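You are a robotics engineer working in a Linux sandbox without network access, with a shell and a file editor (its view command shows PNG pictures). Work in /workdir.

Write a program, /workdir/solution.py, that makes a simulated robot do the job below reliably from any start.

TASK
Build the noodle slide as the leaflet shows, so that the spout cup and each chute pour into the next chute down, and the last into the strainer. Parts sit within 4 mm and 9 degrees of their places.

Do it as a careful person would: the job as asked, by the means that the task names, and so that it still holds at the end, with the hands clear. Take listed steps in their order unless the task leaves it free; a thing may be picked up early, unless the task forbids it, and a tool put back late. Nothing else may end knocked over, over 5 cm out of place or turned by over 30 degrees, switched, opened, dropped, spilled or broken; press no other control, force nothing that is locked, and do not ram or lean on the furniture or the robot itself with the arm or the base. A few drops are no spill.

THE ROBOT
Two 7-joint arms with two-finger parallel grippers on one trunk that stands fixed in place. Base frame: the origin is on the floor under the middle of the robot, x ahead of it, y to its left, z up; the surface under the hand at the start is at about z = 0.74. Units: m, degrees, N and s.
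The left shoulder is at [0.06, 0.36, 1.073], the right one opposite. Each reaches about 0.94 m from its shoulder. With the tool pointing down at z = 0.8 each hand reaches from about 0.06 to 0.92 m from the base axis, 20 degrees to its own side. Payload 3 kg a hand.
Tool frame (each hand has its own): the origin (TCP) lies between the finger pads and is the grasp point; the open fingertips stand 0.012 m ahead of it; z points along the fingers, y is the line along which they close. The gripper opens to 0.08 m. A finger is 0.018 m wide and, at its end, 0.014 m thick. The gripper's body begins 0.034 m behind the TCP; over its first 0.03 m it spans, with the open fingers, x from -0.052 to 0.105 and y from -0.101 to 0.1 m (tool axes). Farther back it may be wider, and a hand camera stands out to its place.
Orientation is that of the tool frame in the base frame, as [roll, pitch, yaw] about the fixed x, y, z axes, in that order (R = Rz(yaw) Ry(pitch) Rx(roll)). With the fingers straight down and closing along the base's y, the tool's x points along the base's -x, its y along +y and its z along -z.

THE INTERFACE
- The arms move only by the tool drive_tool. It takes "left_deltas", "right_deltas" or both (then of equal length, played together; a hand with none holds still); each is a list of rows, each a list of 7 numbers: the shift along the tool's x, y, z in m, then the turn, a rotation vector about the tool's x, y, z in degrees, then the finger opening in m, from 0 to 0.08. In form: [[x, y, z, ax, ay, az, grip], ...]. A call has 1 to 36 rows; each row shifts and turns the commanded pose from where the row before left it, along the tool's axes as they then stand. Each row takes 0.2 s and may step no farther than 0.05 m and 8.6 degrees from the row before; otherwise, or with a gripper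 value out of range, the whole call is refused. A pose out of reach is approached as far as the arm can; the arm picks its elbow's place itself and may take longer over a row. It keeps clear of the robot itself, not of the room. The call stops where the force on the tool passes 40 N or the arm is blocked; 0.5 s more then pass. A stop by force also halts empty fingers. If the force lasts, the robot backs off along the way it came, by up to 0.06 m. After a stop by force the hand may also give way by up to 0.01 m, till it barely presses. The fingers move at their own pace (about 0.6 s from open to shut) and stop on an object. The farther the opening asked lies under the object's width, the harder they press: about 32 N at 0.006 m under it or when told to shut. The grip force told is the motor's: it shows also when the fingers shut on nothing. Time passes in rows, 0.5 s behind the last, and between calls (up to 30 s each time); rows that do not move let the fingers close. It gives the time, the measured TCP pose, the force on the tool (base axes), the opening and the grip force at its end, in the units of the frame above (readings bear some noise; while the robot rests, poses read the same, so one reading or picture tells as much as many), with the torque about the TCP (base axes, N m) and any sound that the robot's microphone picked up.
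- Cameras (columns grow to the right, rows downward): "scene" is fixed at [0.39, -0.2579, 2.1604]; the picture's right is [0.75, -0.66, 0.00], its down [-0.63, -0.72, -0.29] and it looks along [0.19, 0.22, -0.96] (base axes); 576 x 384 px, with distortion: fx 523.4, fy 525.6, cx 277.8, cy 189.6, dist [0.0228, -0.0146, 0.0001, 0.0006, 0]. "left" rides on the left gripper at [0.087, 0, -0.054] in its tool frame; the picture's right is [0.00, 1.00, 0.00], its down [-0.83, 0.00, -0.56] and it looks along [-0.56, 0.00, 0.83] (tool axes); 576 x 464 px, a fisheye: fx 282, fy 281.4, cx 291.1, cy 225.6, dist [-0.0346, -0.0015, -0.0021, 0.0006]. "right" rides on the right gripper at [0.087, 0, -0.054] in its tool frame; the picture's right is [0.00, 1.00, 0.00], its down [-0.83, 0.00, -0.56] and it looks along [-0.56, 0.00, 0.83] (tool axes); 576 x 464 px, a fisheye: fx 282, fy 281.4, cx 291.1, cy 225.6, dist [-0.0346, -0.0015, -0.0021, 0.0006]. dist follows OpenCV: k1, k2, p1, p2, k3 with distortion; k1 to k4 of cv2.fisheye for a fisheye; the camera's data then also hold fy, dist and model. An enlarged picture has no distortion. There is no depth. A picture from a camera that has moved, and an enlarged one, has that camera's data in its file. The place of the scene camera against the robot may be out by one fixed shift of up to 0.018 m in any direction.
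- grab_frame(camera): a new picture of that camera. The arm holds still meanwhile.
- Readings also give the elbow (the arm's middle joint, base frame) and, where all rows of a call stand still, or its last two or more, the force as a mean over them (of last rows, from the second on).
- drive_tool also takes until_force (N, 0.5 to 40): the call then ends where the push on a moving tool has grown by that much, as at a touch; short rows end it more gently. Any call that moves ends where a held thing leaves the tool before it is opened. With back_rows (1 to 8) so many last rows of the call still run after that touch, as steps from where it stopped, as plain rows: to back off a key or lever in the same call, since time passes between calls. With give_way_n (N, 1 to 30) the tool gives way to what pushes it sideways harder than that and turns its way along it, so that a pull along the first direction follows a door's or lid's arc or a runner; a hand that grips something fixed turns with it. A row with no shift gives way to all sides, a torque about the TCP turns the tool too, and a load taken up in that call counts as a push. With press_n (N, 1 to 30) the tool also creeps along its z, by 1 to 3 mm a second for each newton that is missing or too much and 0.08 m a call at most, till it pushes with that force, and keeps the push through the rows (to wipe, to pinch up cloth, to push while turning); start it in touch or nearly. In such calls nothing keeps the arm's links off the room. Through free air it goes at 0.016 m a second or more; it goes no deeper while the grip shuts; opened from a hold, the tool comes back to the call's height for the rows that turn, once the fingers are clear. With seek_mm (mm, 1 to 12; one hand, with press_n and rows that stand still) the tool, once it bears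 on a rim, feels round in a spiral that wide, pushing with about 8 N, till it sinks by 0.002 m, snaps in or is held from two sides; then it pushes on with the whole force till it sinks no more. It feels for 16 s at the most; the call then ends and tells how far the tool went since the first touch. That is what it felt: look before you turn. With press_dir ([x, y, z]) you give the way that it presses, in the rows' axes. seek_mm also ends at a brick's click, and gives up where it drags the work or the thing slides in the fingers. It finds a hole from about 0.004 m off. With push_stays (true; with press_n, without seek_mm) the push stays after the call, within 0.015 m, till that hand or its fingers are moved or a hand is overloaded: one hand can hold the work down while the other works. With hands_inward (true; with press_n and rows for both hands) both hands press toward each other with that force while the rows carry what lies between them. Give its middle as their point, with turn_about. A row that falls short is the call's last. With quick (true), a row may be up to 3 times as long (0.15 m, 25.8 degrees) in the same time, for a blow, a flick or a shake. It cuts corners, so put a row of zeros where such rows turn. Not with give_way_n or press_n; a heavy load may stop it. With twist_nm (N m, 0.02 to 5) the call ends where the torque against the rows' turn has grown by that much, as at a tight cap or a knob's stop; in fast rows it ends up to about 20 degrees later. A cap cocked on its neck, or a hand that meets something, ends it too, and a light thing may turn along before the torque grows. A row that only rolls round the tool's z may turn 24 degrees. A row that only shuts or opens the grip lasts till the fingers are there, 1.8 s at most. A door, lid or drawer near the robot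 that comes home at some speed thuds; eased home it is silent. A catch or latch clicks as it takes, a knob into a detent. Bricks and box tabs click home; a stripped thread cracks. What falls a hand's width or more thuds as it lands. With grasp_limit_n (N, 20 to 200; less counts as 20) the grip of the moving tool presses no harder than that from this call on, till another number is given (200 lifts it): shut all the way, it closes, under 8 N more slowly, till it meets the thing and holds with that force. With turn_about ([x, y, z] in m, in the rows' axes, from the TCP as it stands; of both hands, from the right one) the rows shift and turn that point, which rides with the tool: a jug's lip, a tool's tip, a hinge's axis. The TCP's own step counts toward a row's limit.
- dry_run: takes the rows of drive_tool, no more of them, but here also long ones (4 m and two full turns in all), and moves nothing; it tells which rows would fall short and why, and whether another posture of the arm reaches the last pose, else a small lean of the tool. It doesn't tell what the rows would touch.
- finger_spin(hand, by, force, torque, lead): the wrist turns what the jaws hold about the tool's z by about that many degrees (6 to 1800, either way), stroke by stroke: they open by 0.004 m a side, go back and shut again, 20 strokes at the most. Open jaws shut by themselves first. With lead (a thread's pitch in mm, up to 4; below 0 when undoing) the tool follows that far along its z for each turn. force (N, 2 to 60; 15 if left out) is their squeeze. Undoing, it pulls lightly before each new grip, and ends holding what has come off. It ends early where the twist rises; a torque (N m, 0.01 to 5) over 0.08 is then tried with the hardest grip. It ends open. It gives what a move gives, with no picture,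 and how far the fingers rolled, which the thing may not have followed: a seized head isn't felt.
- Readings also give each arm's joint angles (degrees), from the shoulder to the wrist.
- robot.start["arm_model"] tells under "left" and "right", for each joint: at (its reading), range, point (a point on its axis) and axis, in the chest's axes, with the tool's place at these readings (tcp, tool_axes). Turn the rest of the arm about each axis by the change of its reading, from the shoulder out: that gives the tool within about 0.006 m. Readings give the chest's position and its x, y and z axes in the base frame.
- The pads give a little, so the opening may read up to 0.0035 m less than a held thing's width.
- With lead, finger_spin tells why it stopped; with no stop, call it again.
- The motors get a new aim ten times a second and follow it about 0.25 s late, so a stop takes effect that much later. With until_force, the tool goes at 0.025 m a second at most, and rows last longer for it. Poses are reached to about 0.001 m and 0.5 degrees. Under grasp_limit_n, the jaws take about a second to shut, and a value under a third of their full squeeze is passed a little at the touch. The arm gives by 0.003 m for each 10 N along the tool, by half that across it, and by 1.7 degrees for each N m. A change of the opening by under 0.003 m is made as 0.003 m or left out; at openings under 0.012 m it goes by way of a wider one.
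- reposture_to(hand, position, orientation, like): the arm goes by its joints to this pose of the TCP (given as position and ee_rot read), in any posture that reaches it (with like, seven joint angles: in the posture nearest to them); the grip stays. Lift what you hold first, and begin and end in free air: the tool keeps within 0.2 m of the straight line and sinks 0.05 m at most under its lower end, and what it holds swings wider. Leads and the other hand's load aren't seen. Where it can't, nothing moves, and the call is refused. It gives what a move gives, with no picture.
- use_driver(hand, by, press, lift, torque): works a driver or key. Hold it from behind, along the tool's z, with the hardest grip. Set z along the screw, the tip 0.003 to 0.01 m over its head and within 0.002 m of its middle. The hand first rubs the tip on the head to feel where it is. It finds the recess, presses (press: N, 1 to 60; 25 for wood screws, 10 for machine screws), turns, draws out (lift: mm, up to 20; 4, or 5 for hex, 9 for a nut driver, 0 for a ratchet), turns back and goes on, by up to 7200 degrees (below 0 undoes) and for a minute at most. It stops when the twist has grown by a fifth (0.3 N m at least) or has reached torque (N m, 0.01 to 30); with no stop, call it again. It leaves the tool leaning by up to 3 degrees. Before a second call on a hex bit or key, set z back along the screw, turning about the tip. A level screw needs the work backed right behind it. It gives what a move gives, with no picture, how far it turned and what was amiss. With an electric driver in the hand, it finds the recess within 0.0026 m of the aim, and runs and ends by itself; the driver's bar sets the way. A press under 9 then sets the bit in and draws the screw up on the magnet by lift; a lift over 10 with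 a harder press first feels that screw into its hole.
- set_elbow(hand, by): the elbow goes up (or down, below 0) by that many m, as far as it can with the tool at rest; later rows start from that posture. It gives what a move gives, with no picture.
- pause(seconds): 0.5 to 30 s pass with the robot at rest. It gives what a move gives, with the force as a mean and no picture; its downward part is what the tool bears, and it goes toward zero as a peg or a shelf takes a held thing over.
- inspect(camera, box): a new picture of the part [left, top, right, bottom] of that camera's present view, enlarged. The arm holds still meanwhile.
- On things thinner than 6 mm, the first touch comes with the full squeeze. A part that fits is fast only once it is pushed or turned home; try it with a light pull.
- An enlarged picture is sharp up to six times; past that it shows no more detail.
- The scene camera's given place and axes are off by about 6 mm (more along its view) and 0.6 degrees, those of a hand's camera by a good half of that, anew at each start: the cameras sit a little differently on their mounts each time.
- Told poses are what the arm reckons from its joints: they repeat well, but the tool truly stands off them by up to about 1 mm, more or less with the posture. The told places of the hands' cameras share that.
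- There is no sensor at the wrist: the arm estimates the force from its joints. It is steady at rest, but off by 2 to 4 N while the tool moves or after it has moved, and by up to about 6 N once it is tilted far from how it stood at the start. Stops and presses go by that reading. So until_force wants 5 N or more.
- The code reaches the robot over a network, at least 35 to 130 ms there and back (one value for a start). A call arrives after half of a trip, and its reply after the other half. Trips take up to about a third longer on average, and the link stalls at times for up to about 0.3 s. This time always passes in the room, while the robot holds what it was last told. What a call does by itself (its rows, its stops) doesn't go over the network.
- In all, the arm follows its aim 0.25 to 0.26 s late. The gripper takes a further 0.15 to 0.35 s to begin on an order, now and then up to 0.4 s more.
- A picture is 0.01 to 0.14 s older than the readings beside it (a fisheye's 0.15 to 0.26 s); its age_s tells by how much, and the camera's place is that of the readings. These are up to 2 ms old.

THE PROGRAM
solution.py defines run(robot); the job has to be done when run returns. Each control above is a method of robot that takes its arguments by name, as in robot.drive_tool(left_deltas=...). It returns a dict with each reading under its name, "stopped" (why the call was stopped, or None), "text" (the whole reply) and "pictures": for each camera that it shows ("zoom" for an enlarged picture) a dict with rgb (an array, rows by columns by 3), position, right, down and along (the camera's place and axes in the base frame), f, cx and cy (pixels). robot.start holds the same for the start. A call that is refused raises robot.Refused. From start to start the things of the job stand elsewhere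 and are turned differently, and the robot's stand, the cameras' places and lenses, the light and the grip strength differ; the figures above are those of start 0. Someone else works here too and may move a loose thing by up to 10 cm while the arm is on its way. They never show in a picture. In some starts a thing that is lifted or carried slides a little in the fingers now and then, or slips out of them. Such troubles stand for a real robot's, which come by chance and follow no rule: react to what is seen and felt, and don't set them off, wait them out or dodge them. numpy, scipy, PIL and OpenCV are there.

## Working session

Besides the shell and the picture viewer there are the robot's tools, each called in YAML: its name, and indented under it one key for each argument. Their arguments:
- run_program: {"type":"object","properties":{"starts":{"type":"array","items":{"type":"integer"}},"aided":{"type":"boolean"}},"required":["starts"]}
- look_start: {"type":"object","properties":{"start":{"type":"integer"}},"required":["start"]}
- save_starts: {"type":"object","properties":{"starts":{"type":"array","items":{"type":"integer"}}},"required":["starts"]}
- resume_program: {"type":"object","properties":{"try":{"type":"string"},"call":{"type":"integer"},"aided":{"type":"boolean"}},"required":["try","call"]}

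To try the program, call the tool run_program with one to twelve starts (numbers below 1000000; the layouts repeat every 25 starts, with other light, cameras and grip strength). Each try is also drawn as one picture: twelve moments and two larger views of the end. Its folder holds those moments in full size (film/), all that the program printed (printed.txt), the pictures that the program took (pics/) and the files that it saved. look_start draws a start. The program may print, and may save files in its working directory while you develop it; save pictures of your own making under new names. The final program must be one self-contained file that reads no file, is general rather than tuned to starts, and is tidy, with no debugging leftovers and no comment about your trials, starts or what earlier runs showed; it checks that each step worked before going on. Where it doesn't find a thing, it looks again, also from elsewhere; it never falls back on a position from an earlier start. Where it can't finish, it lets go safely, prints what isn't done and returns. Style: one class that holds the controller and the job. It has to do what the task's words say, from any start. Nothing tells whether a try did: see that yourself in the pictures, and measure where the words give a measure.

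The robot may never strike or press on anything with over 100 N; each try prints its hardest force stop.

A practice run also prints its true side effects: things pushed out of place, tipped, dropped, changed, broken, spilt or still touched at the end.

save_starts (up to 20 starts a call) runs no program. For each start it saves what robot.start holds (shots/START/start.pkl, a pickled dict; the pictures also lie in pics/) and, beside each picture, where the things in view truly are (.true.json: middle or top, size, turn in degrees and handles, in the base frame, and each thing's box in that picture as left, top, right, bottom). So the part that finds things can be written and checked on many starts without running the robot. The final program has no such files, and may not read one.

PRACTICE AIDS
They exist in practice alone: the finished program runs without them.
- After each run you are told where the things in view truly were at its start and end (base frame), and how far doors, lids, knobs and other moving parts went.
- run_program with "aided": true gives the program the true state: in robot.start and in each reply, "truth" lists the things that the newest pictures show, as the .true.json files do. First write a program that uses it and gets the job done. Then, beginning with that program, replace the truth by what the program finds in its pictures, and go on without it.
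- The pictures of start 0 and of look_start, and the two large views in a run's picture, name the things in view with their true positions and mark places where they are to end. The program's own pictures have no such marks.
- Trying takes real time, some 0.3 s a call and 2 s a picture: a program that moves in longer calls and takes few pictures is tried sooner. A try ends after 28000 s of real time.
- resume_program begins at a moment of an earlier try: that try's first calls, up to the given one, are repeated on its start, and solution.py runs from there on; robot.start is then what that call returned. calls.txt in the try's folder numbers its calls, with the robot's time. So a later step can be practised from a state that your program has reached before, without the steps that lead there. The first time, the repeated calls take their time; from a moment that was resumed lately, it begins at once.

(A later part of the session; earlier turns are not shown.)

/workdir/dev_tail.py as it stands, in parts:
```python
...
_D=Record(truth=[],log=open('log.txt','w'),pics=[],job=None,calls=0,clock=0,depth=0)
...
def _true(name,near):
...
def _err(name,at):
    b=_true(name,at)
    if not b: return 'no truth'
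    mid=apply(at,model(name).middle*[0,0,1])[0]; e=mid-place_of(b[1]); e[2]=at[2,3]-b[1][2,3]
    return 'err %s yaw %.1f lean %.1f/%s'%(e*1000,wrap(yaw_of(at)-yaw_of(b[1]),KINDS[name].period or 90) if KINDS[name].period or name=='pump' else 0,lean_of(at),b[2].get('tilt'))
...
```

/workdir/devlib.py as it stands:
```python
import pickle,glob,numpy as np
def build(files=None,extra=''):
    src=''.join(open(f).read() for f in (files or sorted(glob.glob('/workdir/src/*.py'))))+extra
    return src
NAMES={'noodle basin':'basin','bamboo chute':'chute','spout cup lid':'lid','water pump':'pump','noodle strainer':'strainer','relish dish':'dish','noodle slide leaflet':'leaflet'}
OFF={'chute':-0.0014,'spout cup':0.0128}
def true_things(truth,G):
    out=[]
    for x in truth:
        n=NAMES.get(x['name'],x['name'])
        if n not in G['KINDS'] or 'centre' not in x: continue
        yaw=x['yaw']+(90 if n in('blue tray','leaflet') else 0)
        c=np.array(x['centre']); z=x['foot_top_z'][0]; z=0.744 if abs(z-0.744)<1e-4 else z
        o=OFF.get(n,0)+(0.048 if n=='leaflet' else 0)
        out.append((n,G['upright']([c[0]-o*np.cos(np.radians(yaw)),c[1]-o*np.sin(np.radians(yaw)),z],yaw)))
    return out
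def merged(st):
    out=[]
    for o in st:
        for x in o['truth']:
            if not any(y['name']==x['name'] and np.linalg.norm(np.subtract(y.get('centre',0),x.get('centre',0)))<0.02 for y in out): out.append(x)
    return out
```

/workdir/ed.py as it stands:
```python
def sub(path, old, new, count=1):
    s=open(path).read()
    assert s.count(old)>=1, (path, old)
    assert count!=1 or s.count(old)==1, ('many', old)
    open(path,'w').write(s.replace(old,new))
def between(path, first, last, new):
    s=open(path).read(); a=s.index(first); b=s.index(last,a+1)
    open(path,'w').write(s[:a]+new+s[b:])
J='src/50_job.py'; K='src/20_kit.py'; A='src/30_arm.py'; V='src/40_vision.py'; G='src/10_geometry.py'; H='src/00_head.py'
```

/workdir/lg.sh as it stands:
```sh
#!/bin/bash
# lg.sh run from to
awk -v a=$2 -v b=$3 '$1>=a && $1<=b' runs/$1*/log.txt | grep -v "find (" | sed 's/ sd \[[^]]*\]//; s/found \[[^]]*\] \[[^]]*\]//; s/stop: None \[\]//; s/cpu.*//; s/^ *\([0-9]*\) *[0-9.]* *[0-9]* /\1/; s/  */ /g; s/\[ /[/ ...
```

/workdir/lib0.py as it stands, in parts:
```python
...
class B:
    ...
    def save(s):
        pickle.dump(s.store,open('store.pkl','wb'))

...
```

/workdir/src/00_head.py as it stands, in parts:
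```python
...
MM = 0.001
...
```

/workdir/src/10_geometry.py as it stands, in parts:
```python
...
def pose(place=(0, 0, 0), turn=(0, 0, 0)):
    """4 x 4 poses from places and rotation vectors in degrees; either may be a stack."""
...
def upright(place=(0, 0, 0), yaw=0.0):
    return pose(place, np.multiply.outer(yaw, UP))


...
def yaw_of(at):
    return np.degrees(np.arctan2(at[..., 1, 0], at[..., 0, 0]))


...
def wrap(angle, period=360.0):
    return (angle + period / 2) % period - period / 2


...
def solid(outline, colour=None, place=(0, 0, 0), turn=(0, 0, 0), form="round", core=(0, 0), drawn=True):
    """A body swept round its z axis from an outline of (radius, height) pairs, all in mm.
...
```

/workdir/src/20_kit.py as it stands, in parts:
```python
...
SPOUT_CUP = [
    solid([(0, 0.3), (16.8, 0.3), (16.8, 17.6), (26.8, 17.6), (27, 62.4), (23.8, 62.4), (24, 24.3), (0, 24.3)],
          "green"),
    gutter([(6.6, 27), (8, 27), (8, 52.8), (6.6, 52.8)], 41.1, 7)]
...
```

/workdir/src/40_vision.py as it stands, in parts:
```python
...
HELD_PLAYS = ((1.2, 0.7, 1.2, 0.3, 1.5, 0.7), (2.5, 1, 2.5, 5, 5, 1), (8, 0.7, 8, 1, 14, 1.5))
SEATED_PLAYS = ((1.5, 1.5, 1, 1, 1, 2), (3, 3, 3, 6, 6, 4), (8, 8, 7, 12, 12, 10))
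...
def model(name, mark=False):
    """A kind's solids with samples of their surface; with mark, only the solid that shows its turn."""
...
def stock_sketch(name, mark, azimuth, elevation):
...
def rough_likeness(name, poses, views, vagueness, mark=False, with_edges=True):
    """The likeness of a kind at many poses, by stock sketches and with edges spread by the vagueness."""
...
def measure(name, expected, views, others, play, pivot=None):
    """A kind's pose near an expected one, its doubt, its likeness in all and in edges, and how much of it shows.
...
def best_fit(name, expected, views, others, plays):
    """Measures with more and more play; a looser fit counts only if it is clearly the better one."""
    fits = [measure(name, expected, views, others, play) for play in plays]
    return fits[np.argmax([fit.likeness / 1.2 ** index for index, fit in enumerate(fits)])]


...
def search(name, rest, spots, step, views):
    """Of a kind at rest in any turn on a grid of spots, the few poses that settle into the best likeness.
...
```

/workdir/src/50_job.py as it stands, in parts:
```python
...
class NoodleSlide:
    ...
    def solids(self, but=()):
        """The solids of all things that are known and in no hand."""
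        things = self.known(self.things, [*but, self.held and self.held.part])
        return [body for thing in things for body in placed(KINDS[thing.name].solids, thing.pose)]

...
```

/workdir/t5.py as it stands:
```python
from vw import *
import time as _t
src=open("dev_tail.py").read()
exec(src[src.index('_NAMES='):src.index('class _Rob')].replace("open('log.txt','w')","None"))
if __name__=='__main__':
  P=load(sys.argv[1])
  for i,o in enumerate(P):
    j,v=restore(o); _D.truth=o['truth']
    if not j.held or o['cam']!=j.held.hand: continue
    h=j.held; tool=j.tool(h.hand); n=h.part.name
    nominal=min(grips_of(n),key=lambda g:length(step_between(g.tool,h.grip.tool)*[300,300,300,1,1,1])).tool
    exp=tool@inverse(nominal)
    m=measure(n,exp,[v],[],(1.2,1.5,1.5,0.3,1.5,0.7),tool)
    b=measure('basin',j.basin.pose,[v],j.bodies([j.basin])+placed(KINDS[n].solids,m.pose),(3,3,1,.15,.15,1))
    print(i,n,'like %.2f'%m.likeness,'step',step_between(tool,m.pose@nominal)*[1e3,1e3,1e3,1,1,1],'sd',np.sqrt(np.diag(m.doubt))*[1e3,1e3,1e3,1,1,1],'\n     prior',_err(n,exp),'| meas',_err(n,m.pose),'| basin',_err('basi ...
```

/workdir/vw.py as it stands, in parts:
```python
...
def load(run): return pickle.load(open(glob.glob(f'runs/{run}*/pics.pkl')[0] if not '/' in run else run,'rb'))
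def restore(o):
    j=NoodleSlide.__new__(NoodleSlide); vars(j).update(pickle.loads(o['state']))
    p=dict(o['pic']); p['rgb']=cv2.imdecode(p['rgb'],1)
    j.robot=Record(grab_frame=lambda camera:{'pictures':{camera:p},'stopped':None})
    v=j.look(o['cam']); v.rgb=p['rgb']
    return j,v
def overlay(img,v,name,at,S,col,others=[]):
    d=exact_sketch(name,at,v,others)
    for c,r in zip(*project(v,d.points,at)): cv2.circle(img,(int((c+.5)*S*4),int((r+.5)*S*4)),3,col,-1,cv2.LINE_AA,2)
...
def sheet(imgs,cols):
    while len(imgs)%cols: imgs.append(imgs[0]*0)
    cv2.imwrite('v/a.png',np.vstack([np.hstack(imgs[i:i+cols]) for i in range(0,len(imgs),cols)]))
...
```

run_program:
  starts: [300,301,302,304,305,307,308,309]
  aided: true

```text
start 300: the program ran to its end; ended at 417 s after 204 calls; force stops 0; side effects: none; picture: runs/044_start300/film.png
truly, at the start (base frame, m): noodle basin middle [0.765, 0.031, 0.756], turned -92.0 degrees; shortest pillar middle [0.724, 0.476, 0.769], turned 2.0 degrees; short pillar middle [0.668, 0.473, 0.793], turned 2.0 degrees; tall pillar middle [0.612, 0.471, 0.818], turned 2.0 degrees; tallest pillar middle [0.556, 0.468, 0.836], turned 2.0 degrees; bamboo chute middle [0.648, 0.251, 0.77], turned 2.0 degrees; bamboo chute middle [0.644, 0.327, 0.77], turned 2.0 degrees; bamboo chute middle [0.641, 0.403, 0.77], turned 2.0 degrees; spout cup middle [0.802, -0.202, 0.775], turned -128.0 degrees; spout cup lid middle [0.684, -0.308, 0.756], turned 176.0 degrees; water pump middle [0.804, -0.319, 0.771], turned 115.0 degrees; noodle strainer middle [0.69, -0.225, 0.764], turned -180.0 degrees; relish dish middle [0.568, -0.222, 0.757], turned 70.0 degrees; relish dish middle [0.577, -0.347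, 0.757], turned 42.0 degrees; cream tray middle [0.645, 0.357, 0.747], turned 2.0 degrees; blue tray middle [0.695, -0.27, 0.747], turned -90.0 degrees
truly, at the end (base frame, m): noodle basin middle [0.622, 0.032, 0.756], turned -92.0 degrees; shortest pillar middle [0.546, -0.004, 0.777], turned -92.0 degrees; short pillar middle [0.628, -0.058, 0.801], turned -92.0 degrees; tall pillar middle [0.688, 0.025, 0.826], turned -91.0 degrees; tallest pillar middle [0.691, 0.135, 0.844], turned -2.0 degrees; bamboo chute middle [0.546, -0.006, 0.813], turned 88.0 degrees; bamboo chute middle [0.63, -0.059, 0.862], turned 178.0 degrees; bamboo chute middle [0.688, 0.026, 0.911], turned -91.0 degrees; spout cup middle [0.69, 0.123, 0.953], turned -93.0 degrees; spout cup lid middle [0.691, 0.136, 0.989], turned 35.0 degrees; water pump middle [0.63, 0.141, 0.779], turned 89.0 degrees; noodle strainer middle [0.56, 0.092, 0.766], turned 134.0 degrees; relish dish middle [0.635, 0.069, 0.777], turned -157.0 degrees; relish dish middle [0.617, 0.007, 0.777], turned 2.0 degrees; blue tray middle [0.695, -0.27, 0.747], turned -90.0 degrees; cream tray middle [0.645, 0.357, 0.747], turned 2.0 degrees
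The noodle slide is built.
VERDICT ok

start 301: the program ran to its end; ended at 514 s after 242 calls; force stops 0; side effects: none; picture: runs/044_start301/film.png
truly, at the start (base frame, m): noodle basin middle [0.758, 0.06, 0.756], turned -91.0 degrees; shortest pillar middle [0.747, 0.532, 0.769], turned -5.0 degrees; short pillar middle [0.691, 0.537, 0.793], turned -5.0 degrees; tall pillar middle [0.636, 0.542, 0.818], turned -5.0 degrees; tallest pillar middle [0.58, 0.547, 0.836], turned -5.0 degrees; bamboo chute middle [0.641, 0.32, 0.77], turned -5.0 degrees; bamboo chute middle [0.648, 0.395, 0.77], turned -5.0 degrees; bamboo chute middle [0.655, 0.471, 0.77], turned -5.0 degrees; spout cup middle [0.88, -0.243, 0.771], turned -5.0 degrees; spout cup lid middle [0.708, -0.258, 0.756], turned 152.0 degrees; water pump middle [0.793, -0.251, 0.771], turned 160.0 degrees; noodle strainer middle [0.694, -0.151, 0.764], turned -126.0 degrees; relish dish middle [0.59, -0.14, 0.757], turned -159.0 degrees; relish dish middle [0.62, -0.262, 0.757], turned -34.0 degrees; blue tray middle [0.695, -0.22, 0.747], turned -90.0 degrees
truly, at the end (base frame, m): noodle basin middle [0.623, 0.06, 0.756], turned -91.0 degrees; short pillar middle [0.63, -0.03, 0.801], turned -92.0 degrees; tall pillar middle [0.689, 0.054, 0.826], turned -91.0 degrees; tallest pillar middle [0.69, 0.164, 0.844], turned -2.0 degrees; bamboo chute middle [0.547, 0.022, 0.813], turned 89.0 degrees; bamboo chute middle [0.632, -0.03, 0.862], turned 179.0 degrees; bamboo chute middle [0.689, 0.056, 0.911], turned -91.0 degrees; spout cup middle [0.69, 0.152, 0.953], turned -92.0 degrees; spout cup lid middle [0.691, 0.164, 0.989], turned 132.0 degrees; water pump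 middle [0.629, 0.17, 0.779], turned 179.0 degrees; noodle strainer middle [0.56, 0.119, 0.766], turned -123.0 degrees; relish dish middle [0.634, 0.097, 0.777], turned 128.0 degrees; relish dish middle [0.618, 0.034, 0.777], turned -94.0 degrees; cream tray middle [0.653, 0.425, 0.747], turned -5.0 degrees; blue tray middle [0.695, -0.22, 0.747], turned -90.0 degrees; yellow t-shirt middle [0.885, -0.458, 0.772], its own corners (two of the hem, then the upper outer ends) [[0.879, -0.379, 0.741], [0.888, -0.452, 0.741], [0.786, -0.507, 0.741], [0.961, -0.404, 0.741]], the middle of its top edge [0.861, -0.542, 0.745], 20% lying open
Trouble: the grip has to be planned anew.
Trouble: the spout cup isn't where it was.
The noodle slide is built.
VERDICT ok

start 302: the program ran to its end; ended at 395 s after 203 calls; force stops 0; side effects: none; picture: runs/044_start302/film.png
truly, at the start (base frame, m): noodle basin middle [0.767, 0.012, 0.756], turned -87.0 degrees; shortest pillar middle [0.73, 0.473, 0.769], turned 3.0 degrees; short pillar middle [0.674, 0.471, 0.793], turned 3.0 degrees; tall pillar middle [0.618, 0.468, 0.818], turned 3.0 degrees; tallest pillar middle [0.562, 0.466, 0.836], turned 3.0 degrees; bamboo chute middle [0.654, 0.249, 0.77], turned 3.0 degrees; bamboo chute middle [0.651, 0.324, 0.77], turned 3.0 degrees; bamboo chute middle [0.647, 0.4, 0.77], turned 3.0 degrees; spout cup middle [0.819, -0.221, 0.775], turned -52.0 degrees; spout cup lid middle [0.726, -0.326, 0.756], turned 91.0 degrees; water pump middle [0.816, -0.342, 0.771], turned -56.0 degrees; noodle strainer middle [0.65, -0.212, 0.764], turned -27.0 degrees; relish dish middle [0.567, -0.231, 0.757], turned 93.0 degrees; relish dish middle [0.616,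 -0.322, 0.757], turned -177.0 degrees; cream tray middle [0.651, 0.355, 0.747], turned 3.0 degrees; blue tray middle [0.695, -0.27, 0.747], turned -90.0 degrees
truly, at the end (base frame, m): noodle basin middle [0.636, 0.011, 0.756], turned -88.0 degrees; shortest pillar middle [0.562, -0.03, 0.777], turned -88.0 degrees; short pillar middle [0.647, -0.079, 0.801], turned -88.0 degrees; tall pillar middle [0.702, 0.009, 0.826], turned -89.0 degrees; tallest pillar middle [0.697, 0.118, 0.844], turned -1.0 degrees; bamboo chute middle [0.563, -0.031, 0.813], turned 93.0 degrees; bamboo chute middle [0.649, -0.079, 0.862], turned -178.0 degrees; bamboo chute middle [0.702, 0.01, 0.911], turned -88.0 degrees; spout cup middle [0.696, 0.106, 0.953], turned -95.0 degrees; spout cup lid middle [0.697, 0.119, 0.989], turned 4.0 degrees; water pump middle [0.635, 0.121, 0.779], turned -90.0 degrees; noodle strainer middle [0.569, 0.067, 0.766], turned -66.0 degrees; relish dish middle [0.646, 0.049, 0.777], turned 4.0 degrees; relish dish middle [0.632, -0.015, 0.777], turned 174.0 degrees; blue tray middle [0.695, -0.27, 0.747], turned -90.0 degrees; cream tray middle [0.651, 0.355, 0.747], turned 3.0 degrees
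The noodle slide is built.
VERDICT ['spout cup 1mm -7/0']

start 304: the program ran to its end; ended at 416 s after 205 calls; force stops 0; side effects: none; picture: runs/044_start304/film.png
truly, at the start (base frame, m): noodle basin middle [0.741, -0.074, 0.756], turned -87.0 degrees; shortest pillar middle [0.739, 0.365, 0.769], turned 0.0 degrees; short pillar middle [0.683, 0.365, 0.793], turned 0.0 degrees; tall pillar middle [0.627, 0.365, 0.818], turned 0.0 degrees; tallest pillar middle [0.571, 0.365, 0.836], turned 0.0 degrees; bamboo chute middle [0.653, 0.144, 0.77], turned 0.0 degrees; bamboo chute middle [0.653, 0.22, 0.77], turned 0.0 degrees; bamboo chute middle [0.653, 0.296, 0.77], turned 0.0 degrees; spout cup middle [0.799, -0.323, 0.775], turned 168.0 degrees; spout cup lid middle [0.661, -0.446, 0.756], turned -95.0 degrees; water pump middle [0.769, -0.454, 0.771], turned 103.0 degrees; noodle strainer middle [0.673, -0.288, 0.764], turned 113.0 degrees; relish dish middle [0.595, -0.325, 0.757], turned -180.0 degrees; relish dish middle [0.595, -0.415, 0.757], turned 180.0 degrees; cream tray middle [0.655, 0.25, 0.747], turned 0.0 degrees; blue tray middle [0.695, -0.37, 0.747], turned -90.0 degrees
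truly, at the end (base frame, m): noodle basin middle [0.641, -0.075, 0.756], turned -87.0 degrees; shortest pillar middle [0.569, -0.117, 0.777], turned -87.0 degrees; short pillar middle [0.654, -0.165, 0.801], turned -177.0 degrees; tall pillar middle [0.708, -0.076, 0.826], turned -177.0 degrees; tallest pillar middle [0.702, 0.033, 0.844], turned 3.0 degrees; bamboo chute middle [0.569, -0.118, 0.813], turned 93.0 degrees; bamboo chute middle [0.656, -0.164, 0.862], turned -177.0 degrees; bamboo chute middle [0.707, -0.075, 0.911], turned -87.0 degrees; spout cup middle [0.703, 0.02, 0.953], turned -89.0 degrees; spout cup lid middle [0.702, 0.033, 0.989], turned 140.0 degrees; water pump middle [0.64, 0.035, 0.779], turned -180.0 degrees; noodle strainer middle [0.576, -0.02, 0.766], turned 19.0 degrees; relish dish middle [0.651, -0.036, 0.777], turned 127.0 degrees; relish dish middle [0.638, -0.101, 0.777], turned 113.0 degrees; cream tray middle [0.655, 0.25, 0.747], turned 0.0 degrees; blue tray middle [0.695, -0.37, 0.747], turned -90.0 degrees
The noodle slide is built.
VERDICT ok

start 305: the program ran to its end; ended at 448 s after 215 calls; force stops 0; side effects: none; picture: runs/044_start305/film.png
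truly, at the start (base frame, m): noodle basin middle [0.737, -0.113, 0.756], turned -94.0 degrees; shortest pillar middle [0.741, 0.33, 0.769], turned 0.0 degrees; short pillar middle [0.685, 0.33, 0.793], turned 0.0 degrees; tall pillar middle [0.629, 0.33, 0.818], turned 0.0 degrees; tallest pillar middle [0.573, 0.33, 0.836], turned 0.0 degrees; bamboo chute middle [0.656, 0.109, 0.77], turned 0.0 degrees; bamboo chute middle [0.656, 0.185, 0.77], turned 0.0 degrees; bamboo chute middle [0.689, 0.273, 0.77], turned 5.0 degrees; spout cup middle [0.833, -0.367, 0.775], turned -33.0 degrees; spout cup lid middle [0.69, -0.475, 0.756], turned 180.0 degrees; water pump middle [0.774, -0.486, 0.771], turned -156.0 degrees; noodle strainer middle [0.72, -0.395, 0.764], turned -90.0 degrees; relish dish middle [0.633, -0.399, 0.757], turned -15.0 degrees; relish dish middle [0.595, -0.465, 0.757], turned 180.0 degrees; cream tray middle [0.657, 0.215, 0.747], turned 0.0 degrees; blue tray middle [0.695, -0.42, 0.747], turned -90.0 degrees
truly, at the end (base frame, m): noodle basin middle [0.649, -0.114, 0.756], turned -94.0 degrees; shortest pillar middle [0.572, -0.146, 0.777], turned -94.0 degrees; short pillar middle [0.651, -0.204, 0.801], turned 176.0 degrees; tall pillar middle [0.715, -0.124, 0.826], turned 175.0 degrees; tallest pillar middle [0.722, -0.014, 0.844], turned 86.0 degrees; bamboo chute middle [0.571, -0.148, 0.813], turned 86.0 degrees; bamboo chute middle [0.653, -0.205, 0.862], turned 176.0 degrees; bamboo chute middle [0.715, -0.122, 0.911], turned -94.0 degrees; spout cup middle [0.722, -0.027, 0.953], turned -94.0 degrees; spout cup lid middle [0.722, -0.014, 0.989], turned 59.0 degrees; water pump middle [0.661, -0.005, 0.779], turned 174.0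 degrees; noodle strainer middle [0.589, -0.051, 0.766], turned -168.0 degrees; relish dish middle [0.663, -0.077, 0.777], turned -125.0 degrees; relish dish middle [0.643, -0.14, 0.777], turned -176.0 degrees; blue tray middle [0.695, -0.42, 0.747], turned -90.0 degrees; cream tray middle [0.657, 0.215, 0.747], turned 0.0 degrees
Trouble: the grip has to be planned anew.
The noodle slide is built.
VERDICT ok

start 307: the program ran to its end; ended at 443 s after 226 calls; force stops 0; side effects: none; picture: runs/044_start307/film.png
truly, at the start (base frame, m): noodle basin middle [0.753, 0.069, 0.756], turned -87.0 degrees; shortest pillar middle [0.739, 0.515, 0.769], turned 0.0 degrees; short pillar middle [0.683, 0.515, 0.793], turned 0.0 degrees; tall pillar middle [0.627, 0.515, 0.818], turned 0.0 degrees; tallest pillar middle [0.571, 0.515, 0.836], turned 0.0 degrees; bamboo chute middle [0.653, 0.294, 0.77], turned 0.0 degrees; bamboo chute middle [0.653, 0.37, 0.77], turned 0.0 degrees; bamboo chute middle [0.653, 0.446, 0.77], turned 0.0 degrees; spout cup middle [0.886, -0.209, 0.771], turned 69.0 degrees; spout cup lid middle [0.69, -0.275, 0.756], turned 180.0 degrees; water pump middle [0.761, -0.189, 0.771], turned -180.0 degrees; noodle strainer middle [0.682, -0.195, 0.764], turned -106.0 degrees; relish dish middle [0.573, -0.177, 0.757], turned -24.0 degrees; relish dish middle [0.593, -0.244, 0.757], turned -93.0 degrees; blue tray middle [0.695, -0.22, 0.747], turned -90.0 degrees; cream tray middle [0.655, 0.4, 0.747], turned 0.0 degrees
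truly, at the end (base frame, m): noodle basin middle [0.643, 0.069, 0.756], turned -87.0 degrees; shortest pillar middle [0.569, 0.027, 0.777], turned -88.0 degrees; short pillar middle [0.655, -0.021, 0.801], turned -88.0 degrees; tall pillar middle [0.709, 0.067, 0.826], turned -88.0 degrees; tallest pillar middle [0.704, 0.177, 0.844], turned -87.0 degrees; bamboo chute middle [0.569, 0.025, 0.813], turned 93.0 degrees; bamboo chute middle [0.657, -0.021, 0.862], turned -177.0 degrees; bamboo chute middle [0.708, 0.069, 0.911], turned -88.0 degrees; spout cup middle [0.705, 0.164, 0.953], turned -86.0 degrees; spout cup lid middle [0.704, 0.177, 0.989], turned 80.0 degrees; water pump middle [0.642, 0.179, 0.779], turned -89.0 degrees; noodle strainer middle [0.576, 0.124, 0.766], turned -84.0 degrees; relish dish middle [0.653, 0.107, 0.777], turned 100.0 degrees; relish dish middle [0.64, 0.044, 0.777], turned -124.0 degrees; blue tray middle [0.695, -0.22, 0.747], turned -90.0 degrees; cream tray middle [0.655, 0.4, 0.747], turned 0.0 degrees
Trouble: the grip has to be planned anew.
The noodle slide is built.
VERDICT ok

start 308: the program ran to its end; ended at 399 s after 200 calls; force stops 0; side effects: none; picture: runs/044_start308/film.png
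truly, at the start (base frame, m): noodle basin middle [0.772, -0.027, 0.756], turned -83.0 degrees; shortest pillar middle [0.747, 0.419, 0.769], turned -5.0 degrees; short pillar middle [0.691, 0.424, 0.793], turned -5.0 degrees; tall pillar middle [0.635, 0.429, 0.818], turned -5.0 degrees; tallest pillar middle [0.58, 0.434, 0.836], turned -5.0 degrees; bamboo chute middle [0.643, 0.207, 0.77], turned -5.0 degrees; bamboo chute middle [0.649, 0.282, 0.77], turned -5.0 degrees; bamboo chute middle [0.656, 0.358, 0.77], turned -5.0 degrees; spout cup middle [0.874, -0.343, 0.771], turned -130.0 degrees; spout cup lid middle [0.681, -0.391, 0.756], turned -34.0 degrees; water pump middle [0.768, -0.358, 0.771], turned -120.0 degrees; noodle strainer middle [0.737, -0.269, 0.764], turned -162.0 degrees; relish dish middle [0.593, -0.272, 0.757], turned -180.0 degrees; relish dish middle [0.599, -0.382, 0.757], turned 5.0 degrees; cream tray middle [0.653, 0.312, 0.747], turned -5.0 degrees; blue tray middle [0.693, -0.316, 0.747], turned -90.0 degrees
truly, at the end (base frame, m): noodle basin middle [0.64, -0.028, 0.756], turned -83.0 degrees; shortest pillar middle [0.57, -0.075, 0.777], turned -83.0 degrees; short pillar middle [0.659, -0.116, 0.801], turned -173.0 degrees; tall pillar middle [0.706, -0.024, 0.826], turned -83.0 degrees; tallest pillar middle [0.693, 0.085, 0.844], turned 7.0 degrees; bamboo chute middle [0.571, -0.077, 0.813], turned 97.0 degrees; bamboo chute middle [0.66, -0.115, 0.862], turned -173.0 degrees; bamboo chute middle [0.706, -0.023, 0.911], turned -83.0 degrees; spout cup middle [0.694, 0.073, 0.953], turned -84.0 degrees; spout cup lid middle [0.693, 0.085, 0.989], turned 89.0 degrees; water pump middle [0.63, 0.082, 0.779], turned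 -173.0 degrees; noodle strainer middle [0.569, 0.023, 0.766], turned -159.0 degrees; relish dish middle [0.648, 0.012, 0.777], turned 112.0 degrees; relish dish middle [0.639, -0.054, 0.777], turned 22.0 degrees; blue tray middle [0.693, -0.316, 0.747], turned -90.0 degrees; cream tray middle [0.653, 0.312, 0.747], turned -5.0 degrees
The noodle slide is built.
VERDICT ok

start 309: the program ran to its end; ended at 401 s after 213 calls; force stops 0; side effects: none; picture: runs/044_start309/film.png
truly, at the start (base frame, m): noodle basin middle [0.749, 0.015, 0.756], turned -91.0 degrees; shortest pillar middle [0.739, 0.465, 0.769], turned 0.0 degrees; short pillar middle [0.683, 0.465, 0.793], turned 0.0 degrees; tall pillar middle [0.627, 0.465, 0.818], turned 0.0 degrees; tallest pillar middle [0.571, 0.465, 0.836], turned 0.0 degrees; bamboo chute middle [0.628, 0.248, 0.77], turned -1.0 degrees; bamboo chute middle [0.653, 0.32, 0.77], turned 0.0 degrees; bamboo chute middle [0.653, 0.396, 0.77], turned 0.0 degrees; spout cup middle [0.898, -0.275, 0.771], turned -55.0 degrees; spout cup lid middle [0.724, -0.311, 0.756], turned -96.0 degrees; water pump middle [0.885, -0.358, 0.768], turned -91.0 degrees; noodle strainer middle [0.757, -0.222, 0.764], turned 27.0 degrees; relish dish middle [0.577, -0.199, 0.757], turned 131.0 degrees; relish dish middle [0.586, -0.347, 0.757], turned 81.0 degrees; cream tray middle [0.655, 0.35, 0.747], turned 0.0 degrees; blue tray middle [0.695, -0.27, 0.747], turned -90.0 degrees
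truly, at the end (base frame, m): noodle basin middle [0.638, 0.012, 0.756], turned -91.0 degrees; shortest pillar middle [0.562, -0.024, 0.777], turned -91.0 degrees; short pillar middle [0.645, -0.078, 0.801], turned -91.0 degrees; tall pillar middle [0.705, 0.006, 0.826], turned -91.0 degrees; tallest pillar middle [0.707, 0.116, 0.844], turned -1.0 degrees; bamboo chute middle [0.562, -0.026, 0.813], turned 89.0 degrees; bamboo chute middle [0.646, -0.078, 0.862], turned 179.0 degrees; bamboo chute middle [0.704, 0.008, 0.911], turned -91.0 degrees; spout cup middle [0.707, 0.103, 0.953], turned -91.0 degrees; spout cup lid middle [0.707, 0.116, 0.989], turned 136.0 degrees; water pump middle [0.645, 0.122, 0.779], turned -1.0 degrees; noodle strainer middle [0.576, 0.072, 0.766], turned -68.0 degrees; relish dish middle [0.651, 0.05, 0.777], turned 76.0 degrees; relish dish middle [0.634, -0.014, 0.777], turned 29.0 degrees; blue tray middle [0.695, -0.27, 0.747], turned -90.0 degrees; cream tray middle [0.655, 0.35, 0.747], turned 0.0 degrees
The noodle slide is built.
VERDICT ok
```

```bash
cd /workdir && grep "spout cup" runs/044_start302/log.txt | sed 's/^ *\([0-9]*\) *[0-9.]* *[0-9]* /\1/; s/  */ /g' | cut -c1-170 | tail -14; n=$(grep "plan spout" runs/044_start302/log.txt | head -1 | awk '{print $1}'); ./lg.sh 044_start302 $((n+3)) $((n+14)) 150 | grep "drive\|lower\|held\|fetch\|!!"; python3 - <<'EOF'
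import glob,re,collections,numpy as np
Y=collections.defaultdict(list)
for f in glob.glob('/workdir/runs/0[2-4]*/log.txt'):
    for l in open(f):
        m=re.search(r'END (.*?) \[(.*?)\] yaw (\S+) tilt (\S+)',l)
        if m:
            e=np.linalg.norm([float(x) for x in m[2].split()])
            if e<8: Y[m[1]].append((abs(float(m[3])),e))
for n,v in Y.items():
    v=np.array(v); print(n,len(v),'yaw',np.sort(v[:,0])[-8:].round(0),'mm',np.sort(v[:,1])[-5:].round(1))
EOF
```

```text
19 fit3 spout cup like 0.26 share 0.91 step [-0.2 -0.4 -0.3 0. -0. 0.1] err [ 1.3 -0.5 -0.3] yaw 2.3 lean 0.0/0
19 fit3 spout cup like 0.25 share 0.91 step [ 0.5 -0. 0.2 0. 0. -0. ] err [ 1.6 -0.9 0.2] yaw -0.7 lean 0.0/0
19 fit3 spout cup like 0.26 share 0.91 step [-0.1 -0.3 -0.2 0. -0. 0.1] err [ 1.5 -0.6 -0.2] yaw 1.9 lean 0.0/0
19 find ('spout cup', ([0.812, -0.211, 0.744], 'err [ 1.3 -0.5 0. ] yaw 2.3 lean 0.0/0')) cpu 2.7
170 plan spout cup right final=True effort 0.4 tilt 10 open 72/54 along 0 cpu 0.4
173 fit1 spout cup like 0.53 share 1.00 step [-1.9 -0.4 0.1 0.1 0. -1.2] err [-0.3 0.7 0.1] yaw 1.1 lean 0.1/0
173 exam spout cup like 0.53 share 1.00 step [-1.9 -0.4 0.1 0.1 0. -1.2] err [-0.3 0.7 0.1] yaw 1.1 lean 0.1/0
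176 plan spout cup right final=True effort 0.3 tilt 10 open 72/54 along -0 cpu 0.2
182 fit1 spout cup like 0.50 share 1.00 step [-0.1 -0.1 -0.3 -0.1 0.2 -5.2] err [-0.3 0.4 -0.3] yaw 2.0 lean 0.2/0
191 fit1 spout cup like 0.46 share 0.59 step [-0.3 -1.6 0.3 -1. -0. -4.4] err [-1.4 0.6 0.3] yaw 2.8 lean 1.0/0
191 fit1 spout cup like 0.46 share 0.59 step [-0.3 -1.6 0.3 -1. -0. -4.4] err [-1.4 0.6 0.3] yaw 2.8 lean 1.0/0
202 END spout cup [-1. 0.4 0. ] yaw -7.0 tilt 0
174 drive right 3 {'uf': 7} [810.9 -210.2 800.9] F [1.5 0.6 -0.5] w 0.0716 N 0.1 
176 fetch w 53.3 err [-0.2 0.9 -0.2] yaw 1.3 lean 0.2/0 
178 check_held err [-1.3 0.2 1.2] yaw 6.8 lean 1.1/1 
180 drive right 1 {'uf': 6} [697.8 119.9 979.7] F [1.4 0.4 3.1] w 0.0527 N 39.3 
180 lower twist 0 gap 0.3 err [-1.8 -0.2 0.2] yaw 7.2 lean 0.0/0 
pump 79 yaw [3. 3. 3. 3. 3. 4. 4. 4.] mm [1.4 1.4 1.6 1.7 1.8]
strainer 77 yaw [0. 0. 0. 0. 0. 0. 0. 0.] mm [1.9 1.9 1.9 2.  2.1]
dish 152 yaw [0. 0. 0. 0. 0. 0. 0. 0.] mm [1.5 1.5 1.6 1.7 1.8]
shortest pillar 77 yaw [1. 1. 1. 1. 1. 1. 1. 1.] mm [1.4 1.5 1.6 1.6 2.1]
chute 204 yaw [1. 1. 1. 1. 1. 2. 2. 4.] mm [1.8 1.9 2.1 2.2 2.5]
short pillar 66 yaw [1. 1. 1. 1. 1. 1. 1. 3.] mm [1.4 1.5 1.7 1.8 2.3]
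tall pillar 65 yaw [1. 1. 1. 1. 1. 1. 1. 2.] mm [1.3 1.3 1.3 1.3 1.7]
tallest pillar 60 yaw [1. 1. 1. 1. 2. 2. 3. 3.] mm [1.5 1.6 1.6 1.6 1.6]
spout cup 58 yaw [2. 3. 3. 3. 3. 3. 6. 7.] mm [1.7 1.8 1.8 1.8 1.9]
lid 54 yaw [0. 0. 0. 0. 0. 0. 0. 0.] mm [1.8 1.8 2.1 2.2 2.2]
```

```bash
cd /workdir && cat > t41.py <<'EOF'
from t5 import *
import glob; from t5 import _D,_true,_err
H=pickle.load(open('H0.pkl','rb'))+pickle.load(open('H1.pkl','rb'))
out=[]
for h in H:
    if h['name']=='spout cup':
        out.append([round(float(wrap(yaw_of(p)-yaw_of(h['tp']))),0) for p in (h['prior'],*[f['pose'] for f in h['fits']])])
print(np.array(out).T)
P=load('044_start302')
for i,o in enumerate(P):
    st=pickle.loads(o['state'])
    if st['held'] and st['held'].part.name=='spout cup':
        j,v=restore(o); _D.truth=o['truth']; p=j.held.part
        print(i,_err(p.name,p.pose))
        for play in HELD_PLAYS:
            m=measure(p.name,p.pose,[v],j.solids(),play,v.tool); print(round(m.likeness,2),round(m.in_edges,2),_err(p.name,m.pose))
        img=cv2.resize(v.rgb[...,::-1].copy(),None,fx=3,fy=3,interpolation=cv2.INTER_CUBIC); overlay(img,v,p.name,p.pose,3,(0,0,255))
        cv2.imwrite('v/a.png',img[500:1300,450:1350])
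EOF
python3 t41.py
```

```text
[[  1.   1.   1.   1.  -1.   0.  -1.  -1.  -2.  -1.  -1.  -1.  -0.  -1.  -1.  -1.   1.  -0.   1.   1. -10. -10.   1.  -1.  -1.   1.   1.   0.   3.  -2.  -0.  -1.  -1.  -0.]
 [  1.   1.   1.   1.  -0.   0.  -1.  -1.  -2.  -1.  -1.  -1.  -1.  -1.  -1.  -1.   1.  -1.   0.   0. -10. -10.   1.  -1.  -1.   1.   0.  -0.   2.  -1.  -0.  -1.  -1.  -0.]
 [  1.   1.   1.   1.  -0.   0.  -0.  -1.  -2.   0.  -3.  -1.  -0.  -0.  -1.  -1.   2.   1.   2.   0. -10. -10.   0.  -0.   1.  -1.   0.  -0.  -1.  -1.  -0.  -1.  -2.  -0.]
 [  1.   1.   2.   1.  -0.   2.  -3.  -0.  -2.   0.   1.  -1.  -0.  -1.  -2.  -1.   5.   1.   0.   1. -10. -10.   0.  -0.  -1.   1.   0.  -0.   1.  -3.  -0.  -0.  -2.   1.]]
46 err [-0.92  0.23  1.4 ] yaw 7.1 lean 0.4/1
0.36 0.49 err [-1.33  0.2   1.19] yaw 6.8 lean 1.1/1
0.35 0.49 err [-1.27 -0.03  1.09] yaw 6.4 lean 1.2/1
0.36 0.5 err [-0.94  0.42  0.8 ] yaw 6.5 lean 1.3/1
```

```bash
cd /workdir && python3 - <<'EOF'
import glob,re,collections,numpy as np
Y=collections.defaultdict(list)
for f in glob.glob('/workdir/runs/02[4-9]*/log.txt')+glob.glob('/workdir/runs/0[34]*/log.txt'):
    L=open(f).read().split('\n')
    for i,l in enumerate(L):
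        m=re.search(r'fit(\d) (.*?) like (\S+) share (\S+) step \[(.*?)\] err \[(.*?)\] yaw (\S+)',l)
        if not m or m[2] not in('spout cup','chute') and 'pillar' not in m[2]: continue
        nxt=[x for x in L[i+1:i+40] if ' fit' not in x][:1]
        if not nxt or not re.search('deliver|check_slide|drive',nxt[0]) or float(m[3])<0.15: continue
        st=[float(x) for x in m[5].split()]
        Y[(m[2] if 'pillar' not in m[2] else 'pillar',m[1]=='1')].append((st[5],float(m[7])))
for n,v in sorted(Y.items()):
    v=np.array(v); print(n,len(v),'step',np.sort(abs(v[:,0]))[-10:].round(0),'err',np.sort(abs(v[:,1]))[-10:].round(0),'rms %.1f'%np.sqrt(np.mean(np.minimum(v[:,1]**2,100))))
EOF
```

```text
('chute', False) 219 step [1. 1. 1. 1. 1. 1. 1. 1. 1. 2.] err [1. 1. 1. 1. 1. 1. 1. 1. 1. 1.] rms 0.4
('chute', True) 278 step [1. 1. 1. 1. 1. 1. 1. 1. 1. 1.] err [  1.   2. 176. 176. 178. 178. 179. 180. 180. 180.] rms 1.7
('pillar', False) 4 step [0. 0. 0. 0.] err [0. 0. 0. 1.] rms 0.8
('pillar', True) 451 step [1. 1. 1. 1. 1. 1. 1. 1. 1. 2.] err [1. 1. 1. 1. 1. 1. 1. 2. 2. 3.] rms 0.6
('spout cup', False) 3 step [1. 1. 2.] err [2. 2. 2.] rms 2.1
('spout cup', True) 149 step [ 3.  3.  3.  4.  4.  4.  5. 14. 21. 23.] err [ 3.  3. 10. 10. 10. 10. 10. 14. 21. 24.] rms 2.8
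```

View /workdir/v/a.png

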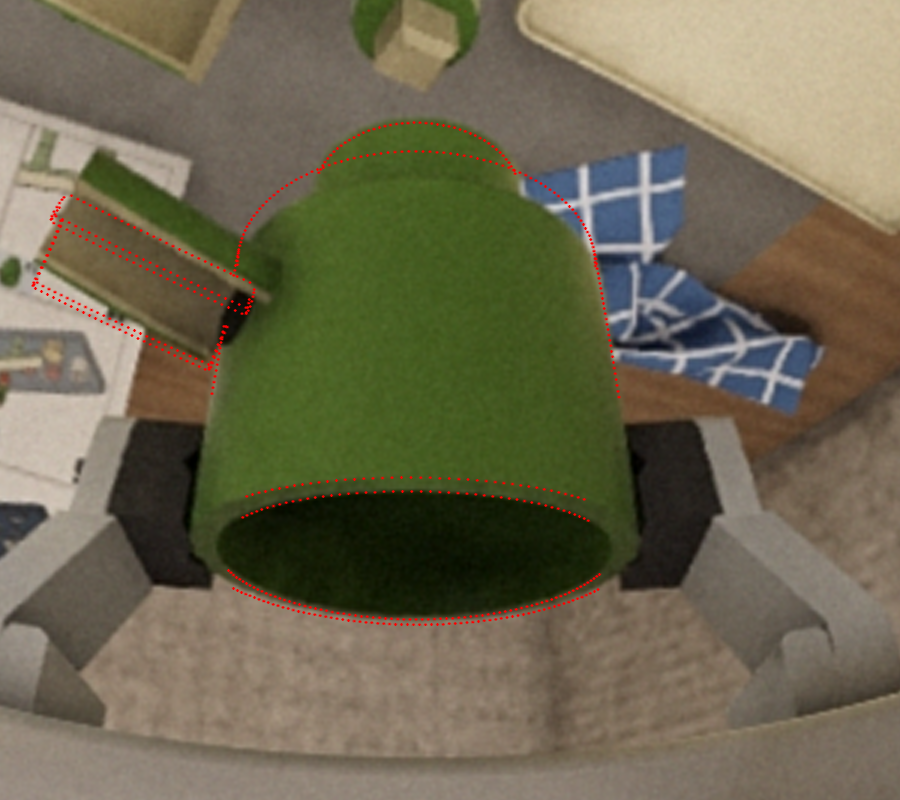

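```bash
cd /workdir && cat > t42.py <<'EOF'
from t5 import *
import glob; from t5 import _D,_true,_err
C=[]
for f in sorted(glob.glob('runs/04[2-4]*/pics.pkl')):
  P=load(f)
  for i,o in enumerate(P):
    st=pickle.loads(o['state'])
    if st['held'] and st['held'].part.name=='spout cup' and st['held'].hand==o['cam']: C.append((f[5:-9],'held',o))
    elif not st['held'] and any(p.name=='spout cup' and p.seat is not None for p in st['parts']): C.append((f[5:-9],'seated',o))
pickle.dump(C,open('C.pkl','wb')); print(len(C))
EOF
python3 t42.py; cat > t43.py <<'EOF'
from t5 import *
from t5 import _D,_true,_err
C=pickle.load(open('C.pkl','rb')); imgs=[]
for f,k,o in [c for c in C if c[1]=='held' and c[0][-3:] in sys.argv[1:]]:
    j,v=restore(o); _D.truth=o['truth']; p=j.held.part
    t=_true(p.name,p.pose)[1]; at=p.pose@upright(yaw=wrap(yaw_of(t)-yaw_of(p.pose)))
    at=measure(p.name,at,[v],[],(1.2,1.2,1.2,.3,.3,.01),v.tool).pose
    img=cv2.resize(v.rgb[...,::-1].copy(),None,fx=3,fy=3,interpolation=cv2.INTER_CUBIC); overlay(img,v,p.name,at,3,(0,0,255))
    imgs.append(cv2.resize(img[480:1180,450:1300],None,fx=.6,fy=.6,interpolation=cv2.INTER_AREA))
sheet(imgs,3)
EOF
python3 t43.py 302 300 301 304 305 307
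```

```text
161
```

View /workdir/v/a.png

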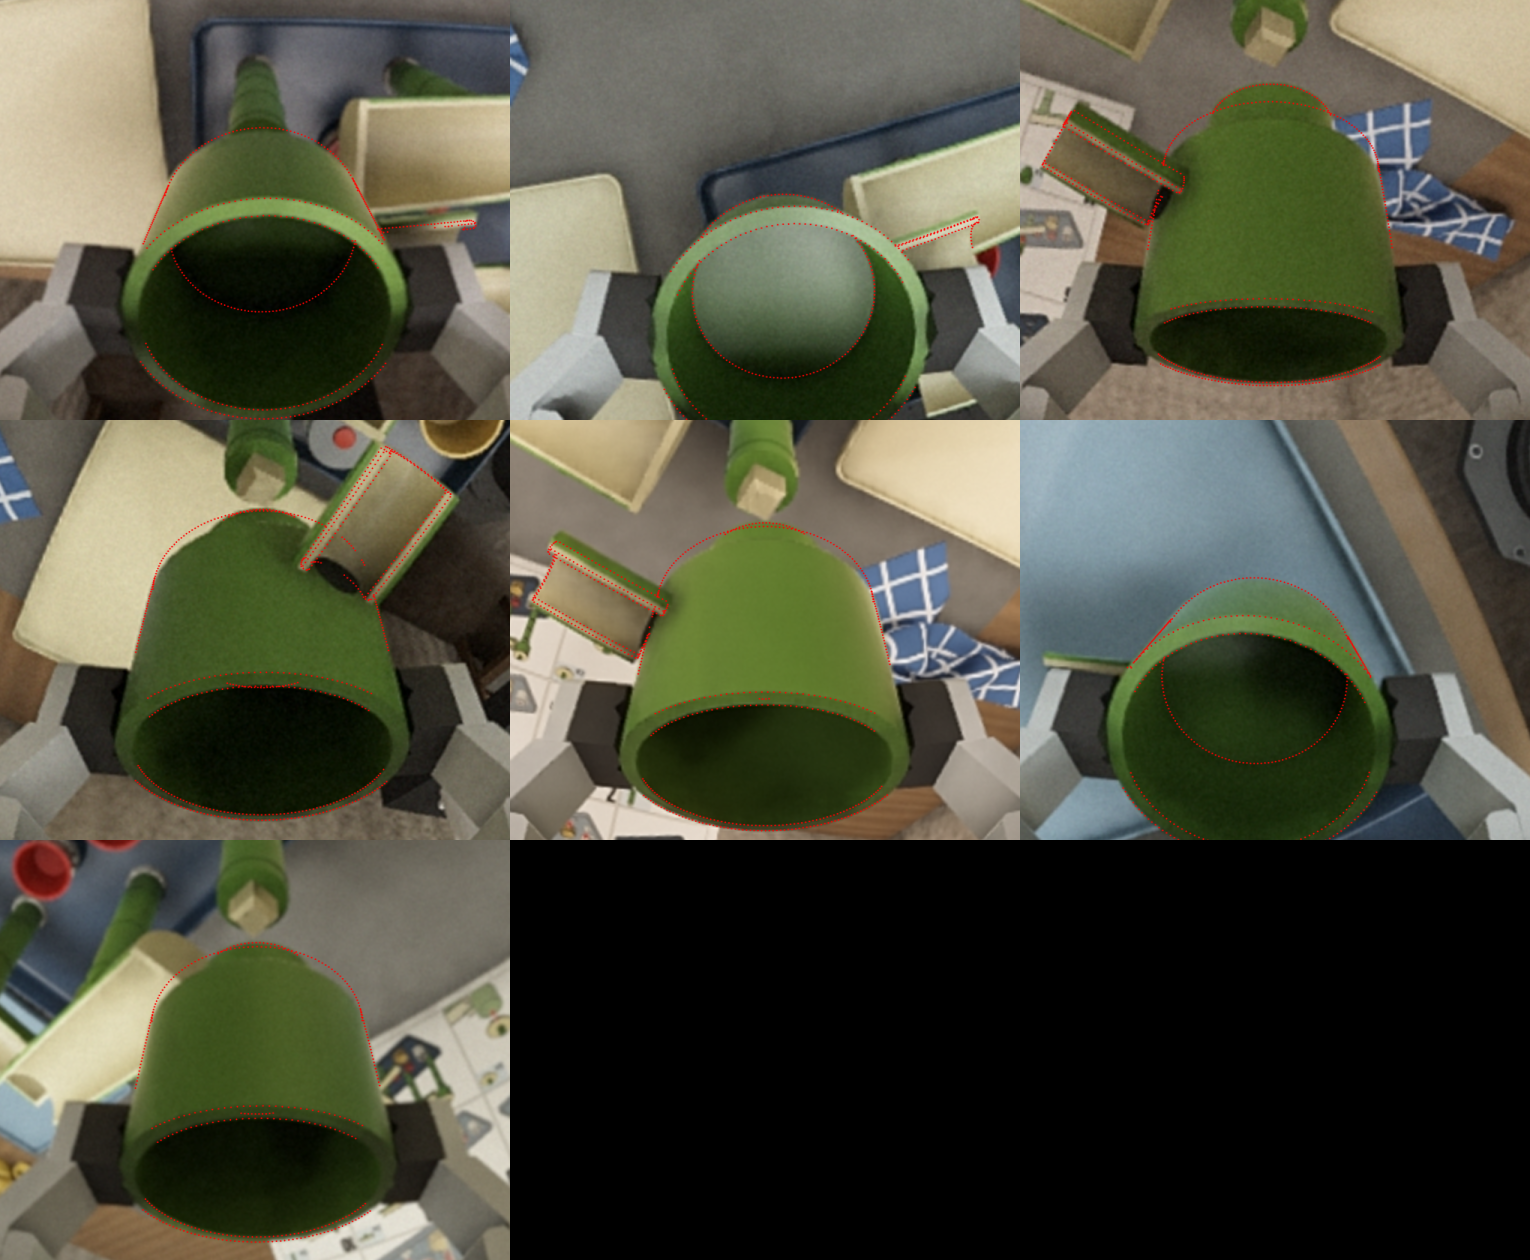

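```bash
cd /workdir && cat > t44.py <<'EOF'
from t5 import *
import vw
from t5 import _D,_true,_err
C=pickle.load(open('C.pkl','rb')); S=[]
for f,k,o in [c for c in C if c[1]=='held'][::2]:
    j,v=restore(o); _D.truth=o['truth']; p=j.held.part
    t=_true(p.name,p.pose)[1]; S.append((v,p.pose@upright(yaw=wrap(yaw_of(t)-yaw_of(p.pose)))))
for low in ([(16.8,17.6),(26.8,17.6)],[(16.8,17.6),(23,17.6),(26.8,21.5)],[(16.8,18),(26.8,22)],[(16.8,20),(26.8,20)],[(16.8,21.5),(26.8,21.5)],[(16.8,17.6),(26.8,24)],[(16.8,15),(26.8,22)]):
    vw.SPOUT_CUP[0]=solid([(0,.3),(16.8,.3),*low,(27,62.4),(23.8,62.4),(24,24.3),(0,24.3)],'green'); model.cache_clear(); stock_sketch.cache_clear()
    print(low,np.mean([measure('spout cup',at,[v],[],(1.2,1.2,1.2,.3,.3,.01),v.tool).in_edges for v,at in S]).round(3))
EOF
python3 t44.py
```

```text
[(16.8, 17.6), (26.8, 17.6)] 0.646
[(16.8, 17.6), (23, 17.6), (26.8, 21.5)] 0.679
[(16.8, 18), (26.8, 22)] 0.687
[(16.8, 20), (26.8, 20)] 0.667
[(16.8, 21.5), (26.8, 21.5)] 0.687
[(16.8, 17.6), (26.8, 24)] 0.66
[(16.8, 15), (26.8, 22)] 0.686
```

```bash
cd /workdir && python3 - <<'EOF'
from ed import *
sub(K,"(16.8, 17.6), (26.8, 17.6), (27, 62.4)","(16.8, 18), (26.8, 22), (27, 62.4)")
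EOF
cat > t45.py <<'EOF'
from t5 import *
import vw
from t5 import _D,_true,_err
C=pickle.load(open('C.pkl','rb')); kind=sys.argv[1]; R=[]
def by_mark(name,at,views):
    turned=at@upright(yaw=np.arange(-15,15.1,1))
    return turned[np.argmax(rough_likeness(name,turned,views,1.2*MM,mark=True))]
for f,k,o in [c for c in C if c[1]==kind][::1 if kind=='held' else 3]:
    j,v=restore(o); _D.truth=o['truth']; p=[p for p in j.parts if p.name=='spout cup'][0]; n=p.name
    t=_true(n,p.pose)
    if not t: continue
    t=t[1]; true=p.pose@upright(yaw=wrap(yaw_of(t)-yaw_of(p.pose))); others=j.solids([p]); row=[]
    for d in (0,-6,9):
        at=true@upright(yaw=d); play,piv=(HELD_PLAYS[0],v.tool) if kind=='held' else (SEATED_PLAYS[0],None)
        a=measure(n,at,[v],others,play,piv) if kind=='held' else best_fit(n,at,[v],others,SEATED_PLAYS)
        b=measure(n,by_mark(n,a.pose,[v]),[v],others,play,piv)
        row+=[wrap(yaw_of(a.pose)-yaw_of(t)),wrap(yaw_of(b.pose)-yaw_of(t)),b.in_edges/a.in_edges,b.likeness/a.likeness]
    R.append(row)
np.save('R_%s.npy'%kind,R)
EOF
(OMP_NUM_THREADS=1 python3 t45.py held & OMP_NUM_THREADS=1 python3 t45.py seated; wait); python3 - <<'EOF'
import numpy as np
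np.set_printoptions(precision=0,suppress=True,linewidth=220)
for k in('held','seated'):
    R=np.load('/workdir/R_%s.npy'%k).reshape(-1,3,4)
    for d in range(3):
        a,b,e,l=R[:,d].T
        print(k,d,len(a),'a rms %.1f'%np.sqrt(np.mean(a**2)),'b rms %.1f'%np.sqrt(np.mean(b**2)),*['| %s %.1f max %.0f'%(n,np.sqrt(np.mean(np.where(c,b,a)**2)),abs(np.where(c,b,a)).max()) for n,c in (('e>1',e>1),('e>1.03',e>1.03),('l>1',l>1),('l>1.05',l>1.05),('both',(l>1.02)&(e>1.02)))])
    print(R[:,2,1])
EOF
```

```text
held 0 32 a rms 0.5 b rms 6.5 | e>1 5.0 max 15 | e>1.03 2.6 max 13 | l>1 5.3 max 15 | l>1.05 2.5 max 13 | both 3.1 max 13
held 1 32 a rms 5.7 b rms 8.5 | e>1 7.8 max 21 | e>1.03 5.7 max 18 | l>1 7.7 max 21 | l>1.05 5.6 max 18 | both 5.7 max 18
held 2 32 a rms 9.0 b rms 9.2 | e>1 8.6 max 24 | e>1.03 8.9 max 24 | l>1 9.5 max 24 | l>1.05 7.8 max 20 | both 9.0 max 24
[-3. -1. 11. -1. 20. -4.  1. -6. -3.  1.  5.  3. 10. -2. 19.  5. -6. 19.  3. -4. 24. 20. -2.  2.  3. -1.  2. -1. -2.  9.  8. -3.]
seated 0 43 a rms 1.3 b rms 6.8 | e>1 4.9 max 15 | e>1.03 3.6 max 15 | l>1 3.5 max 15 | l>1.05 3.5 max 15 | both 3.5 max 15
seated 1 43 a rms 4.6 b rms 9.1 | e>1 5.8 max 21 | e>1.03 5.9 max 21 | l>1 4.3 max 11 | l>1.05 4.3 max 11 | both 4.1 max 9
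seated 2 43 a rms 7.2 b rms 5.1 | e>1 6.0 max 19 | e>1.03 5.3 max 10 | l>1 6.1 max 19 | l>1.05 6.1 max 19 | both 6.2 max 17
[-0. -6. -1.  2. -0. -2.  2. -6. -2. -6.  1.  0.  2. -1. 17. -6. 19. -6.  1. -6. -1. -3. -3.  4.  1.  2.  1. -5.  1. -6. -6.  1. -3.  1.  0. -0. -6. -2. -0.  2. -1. -2.  1.]
```

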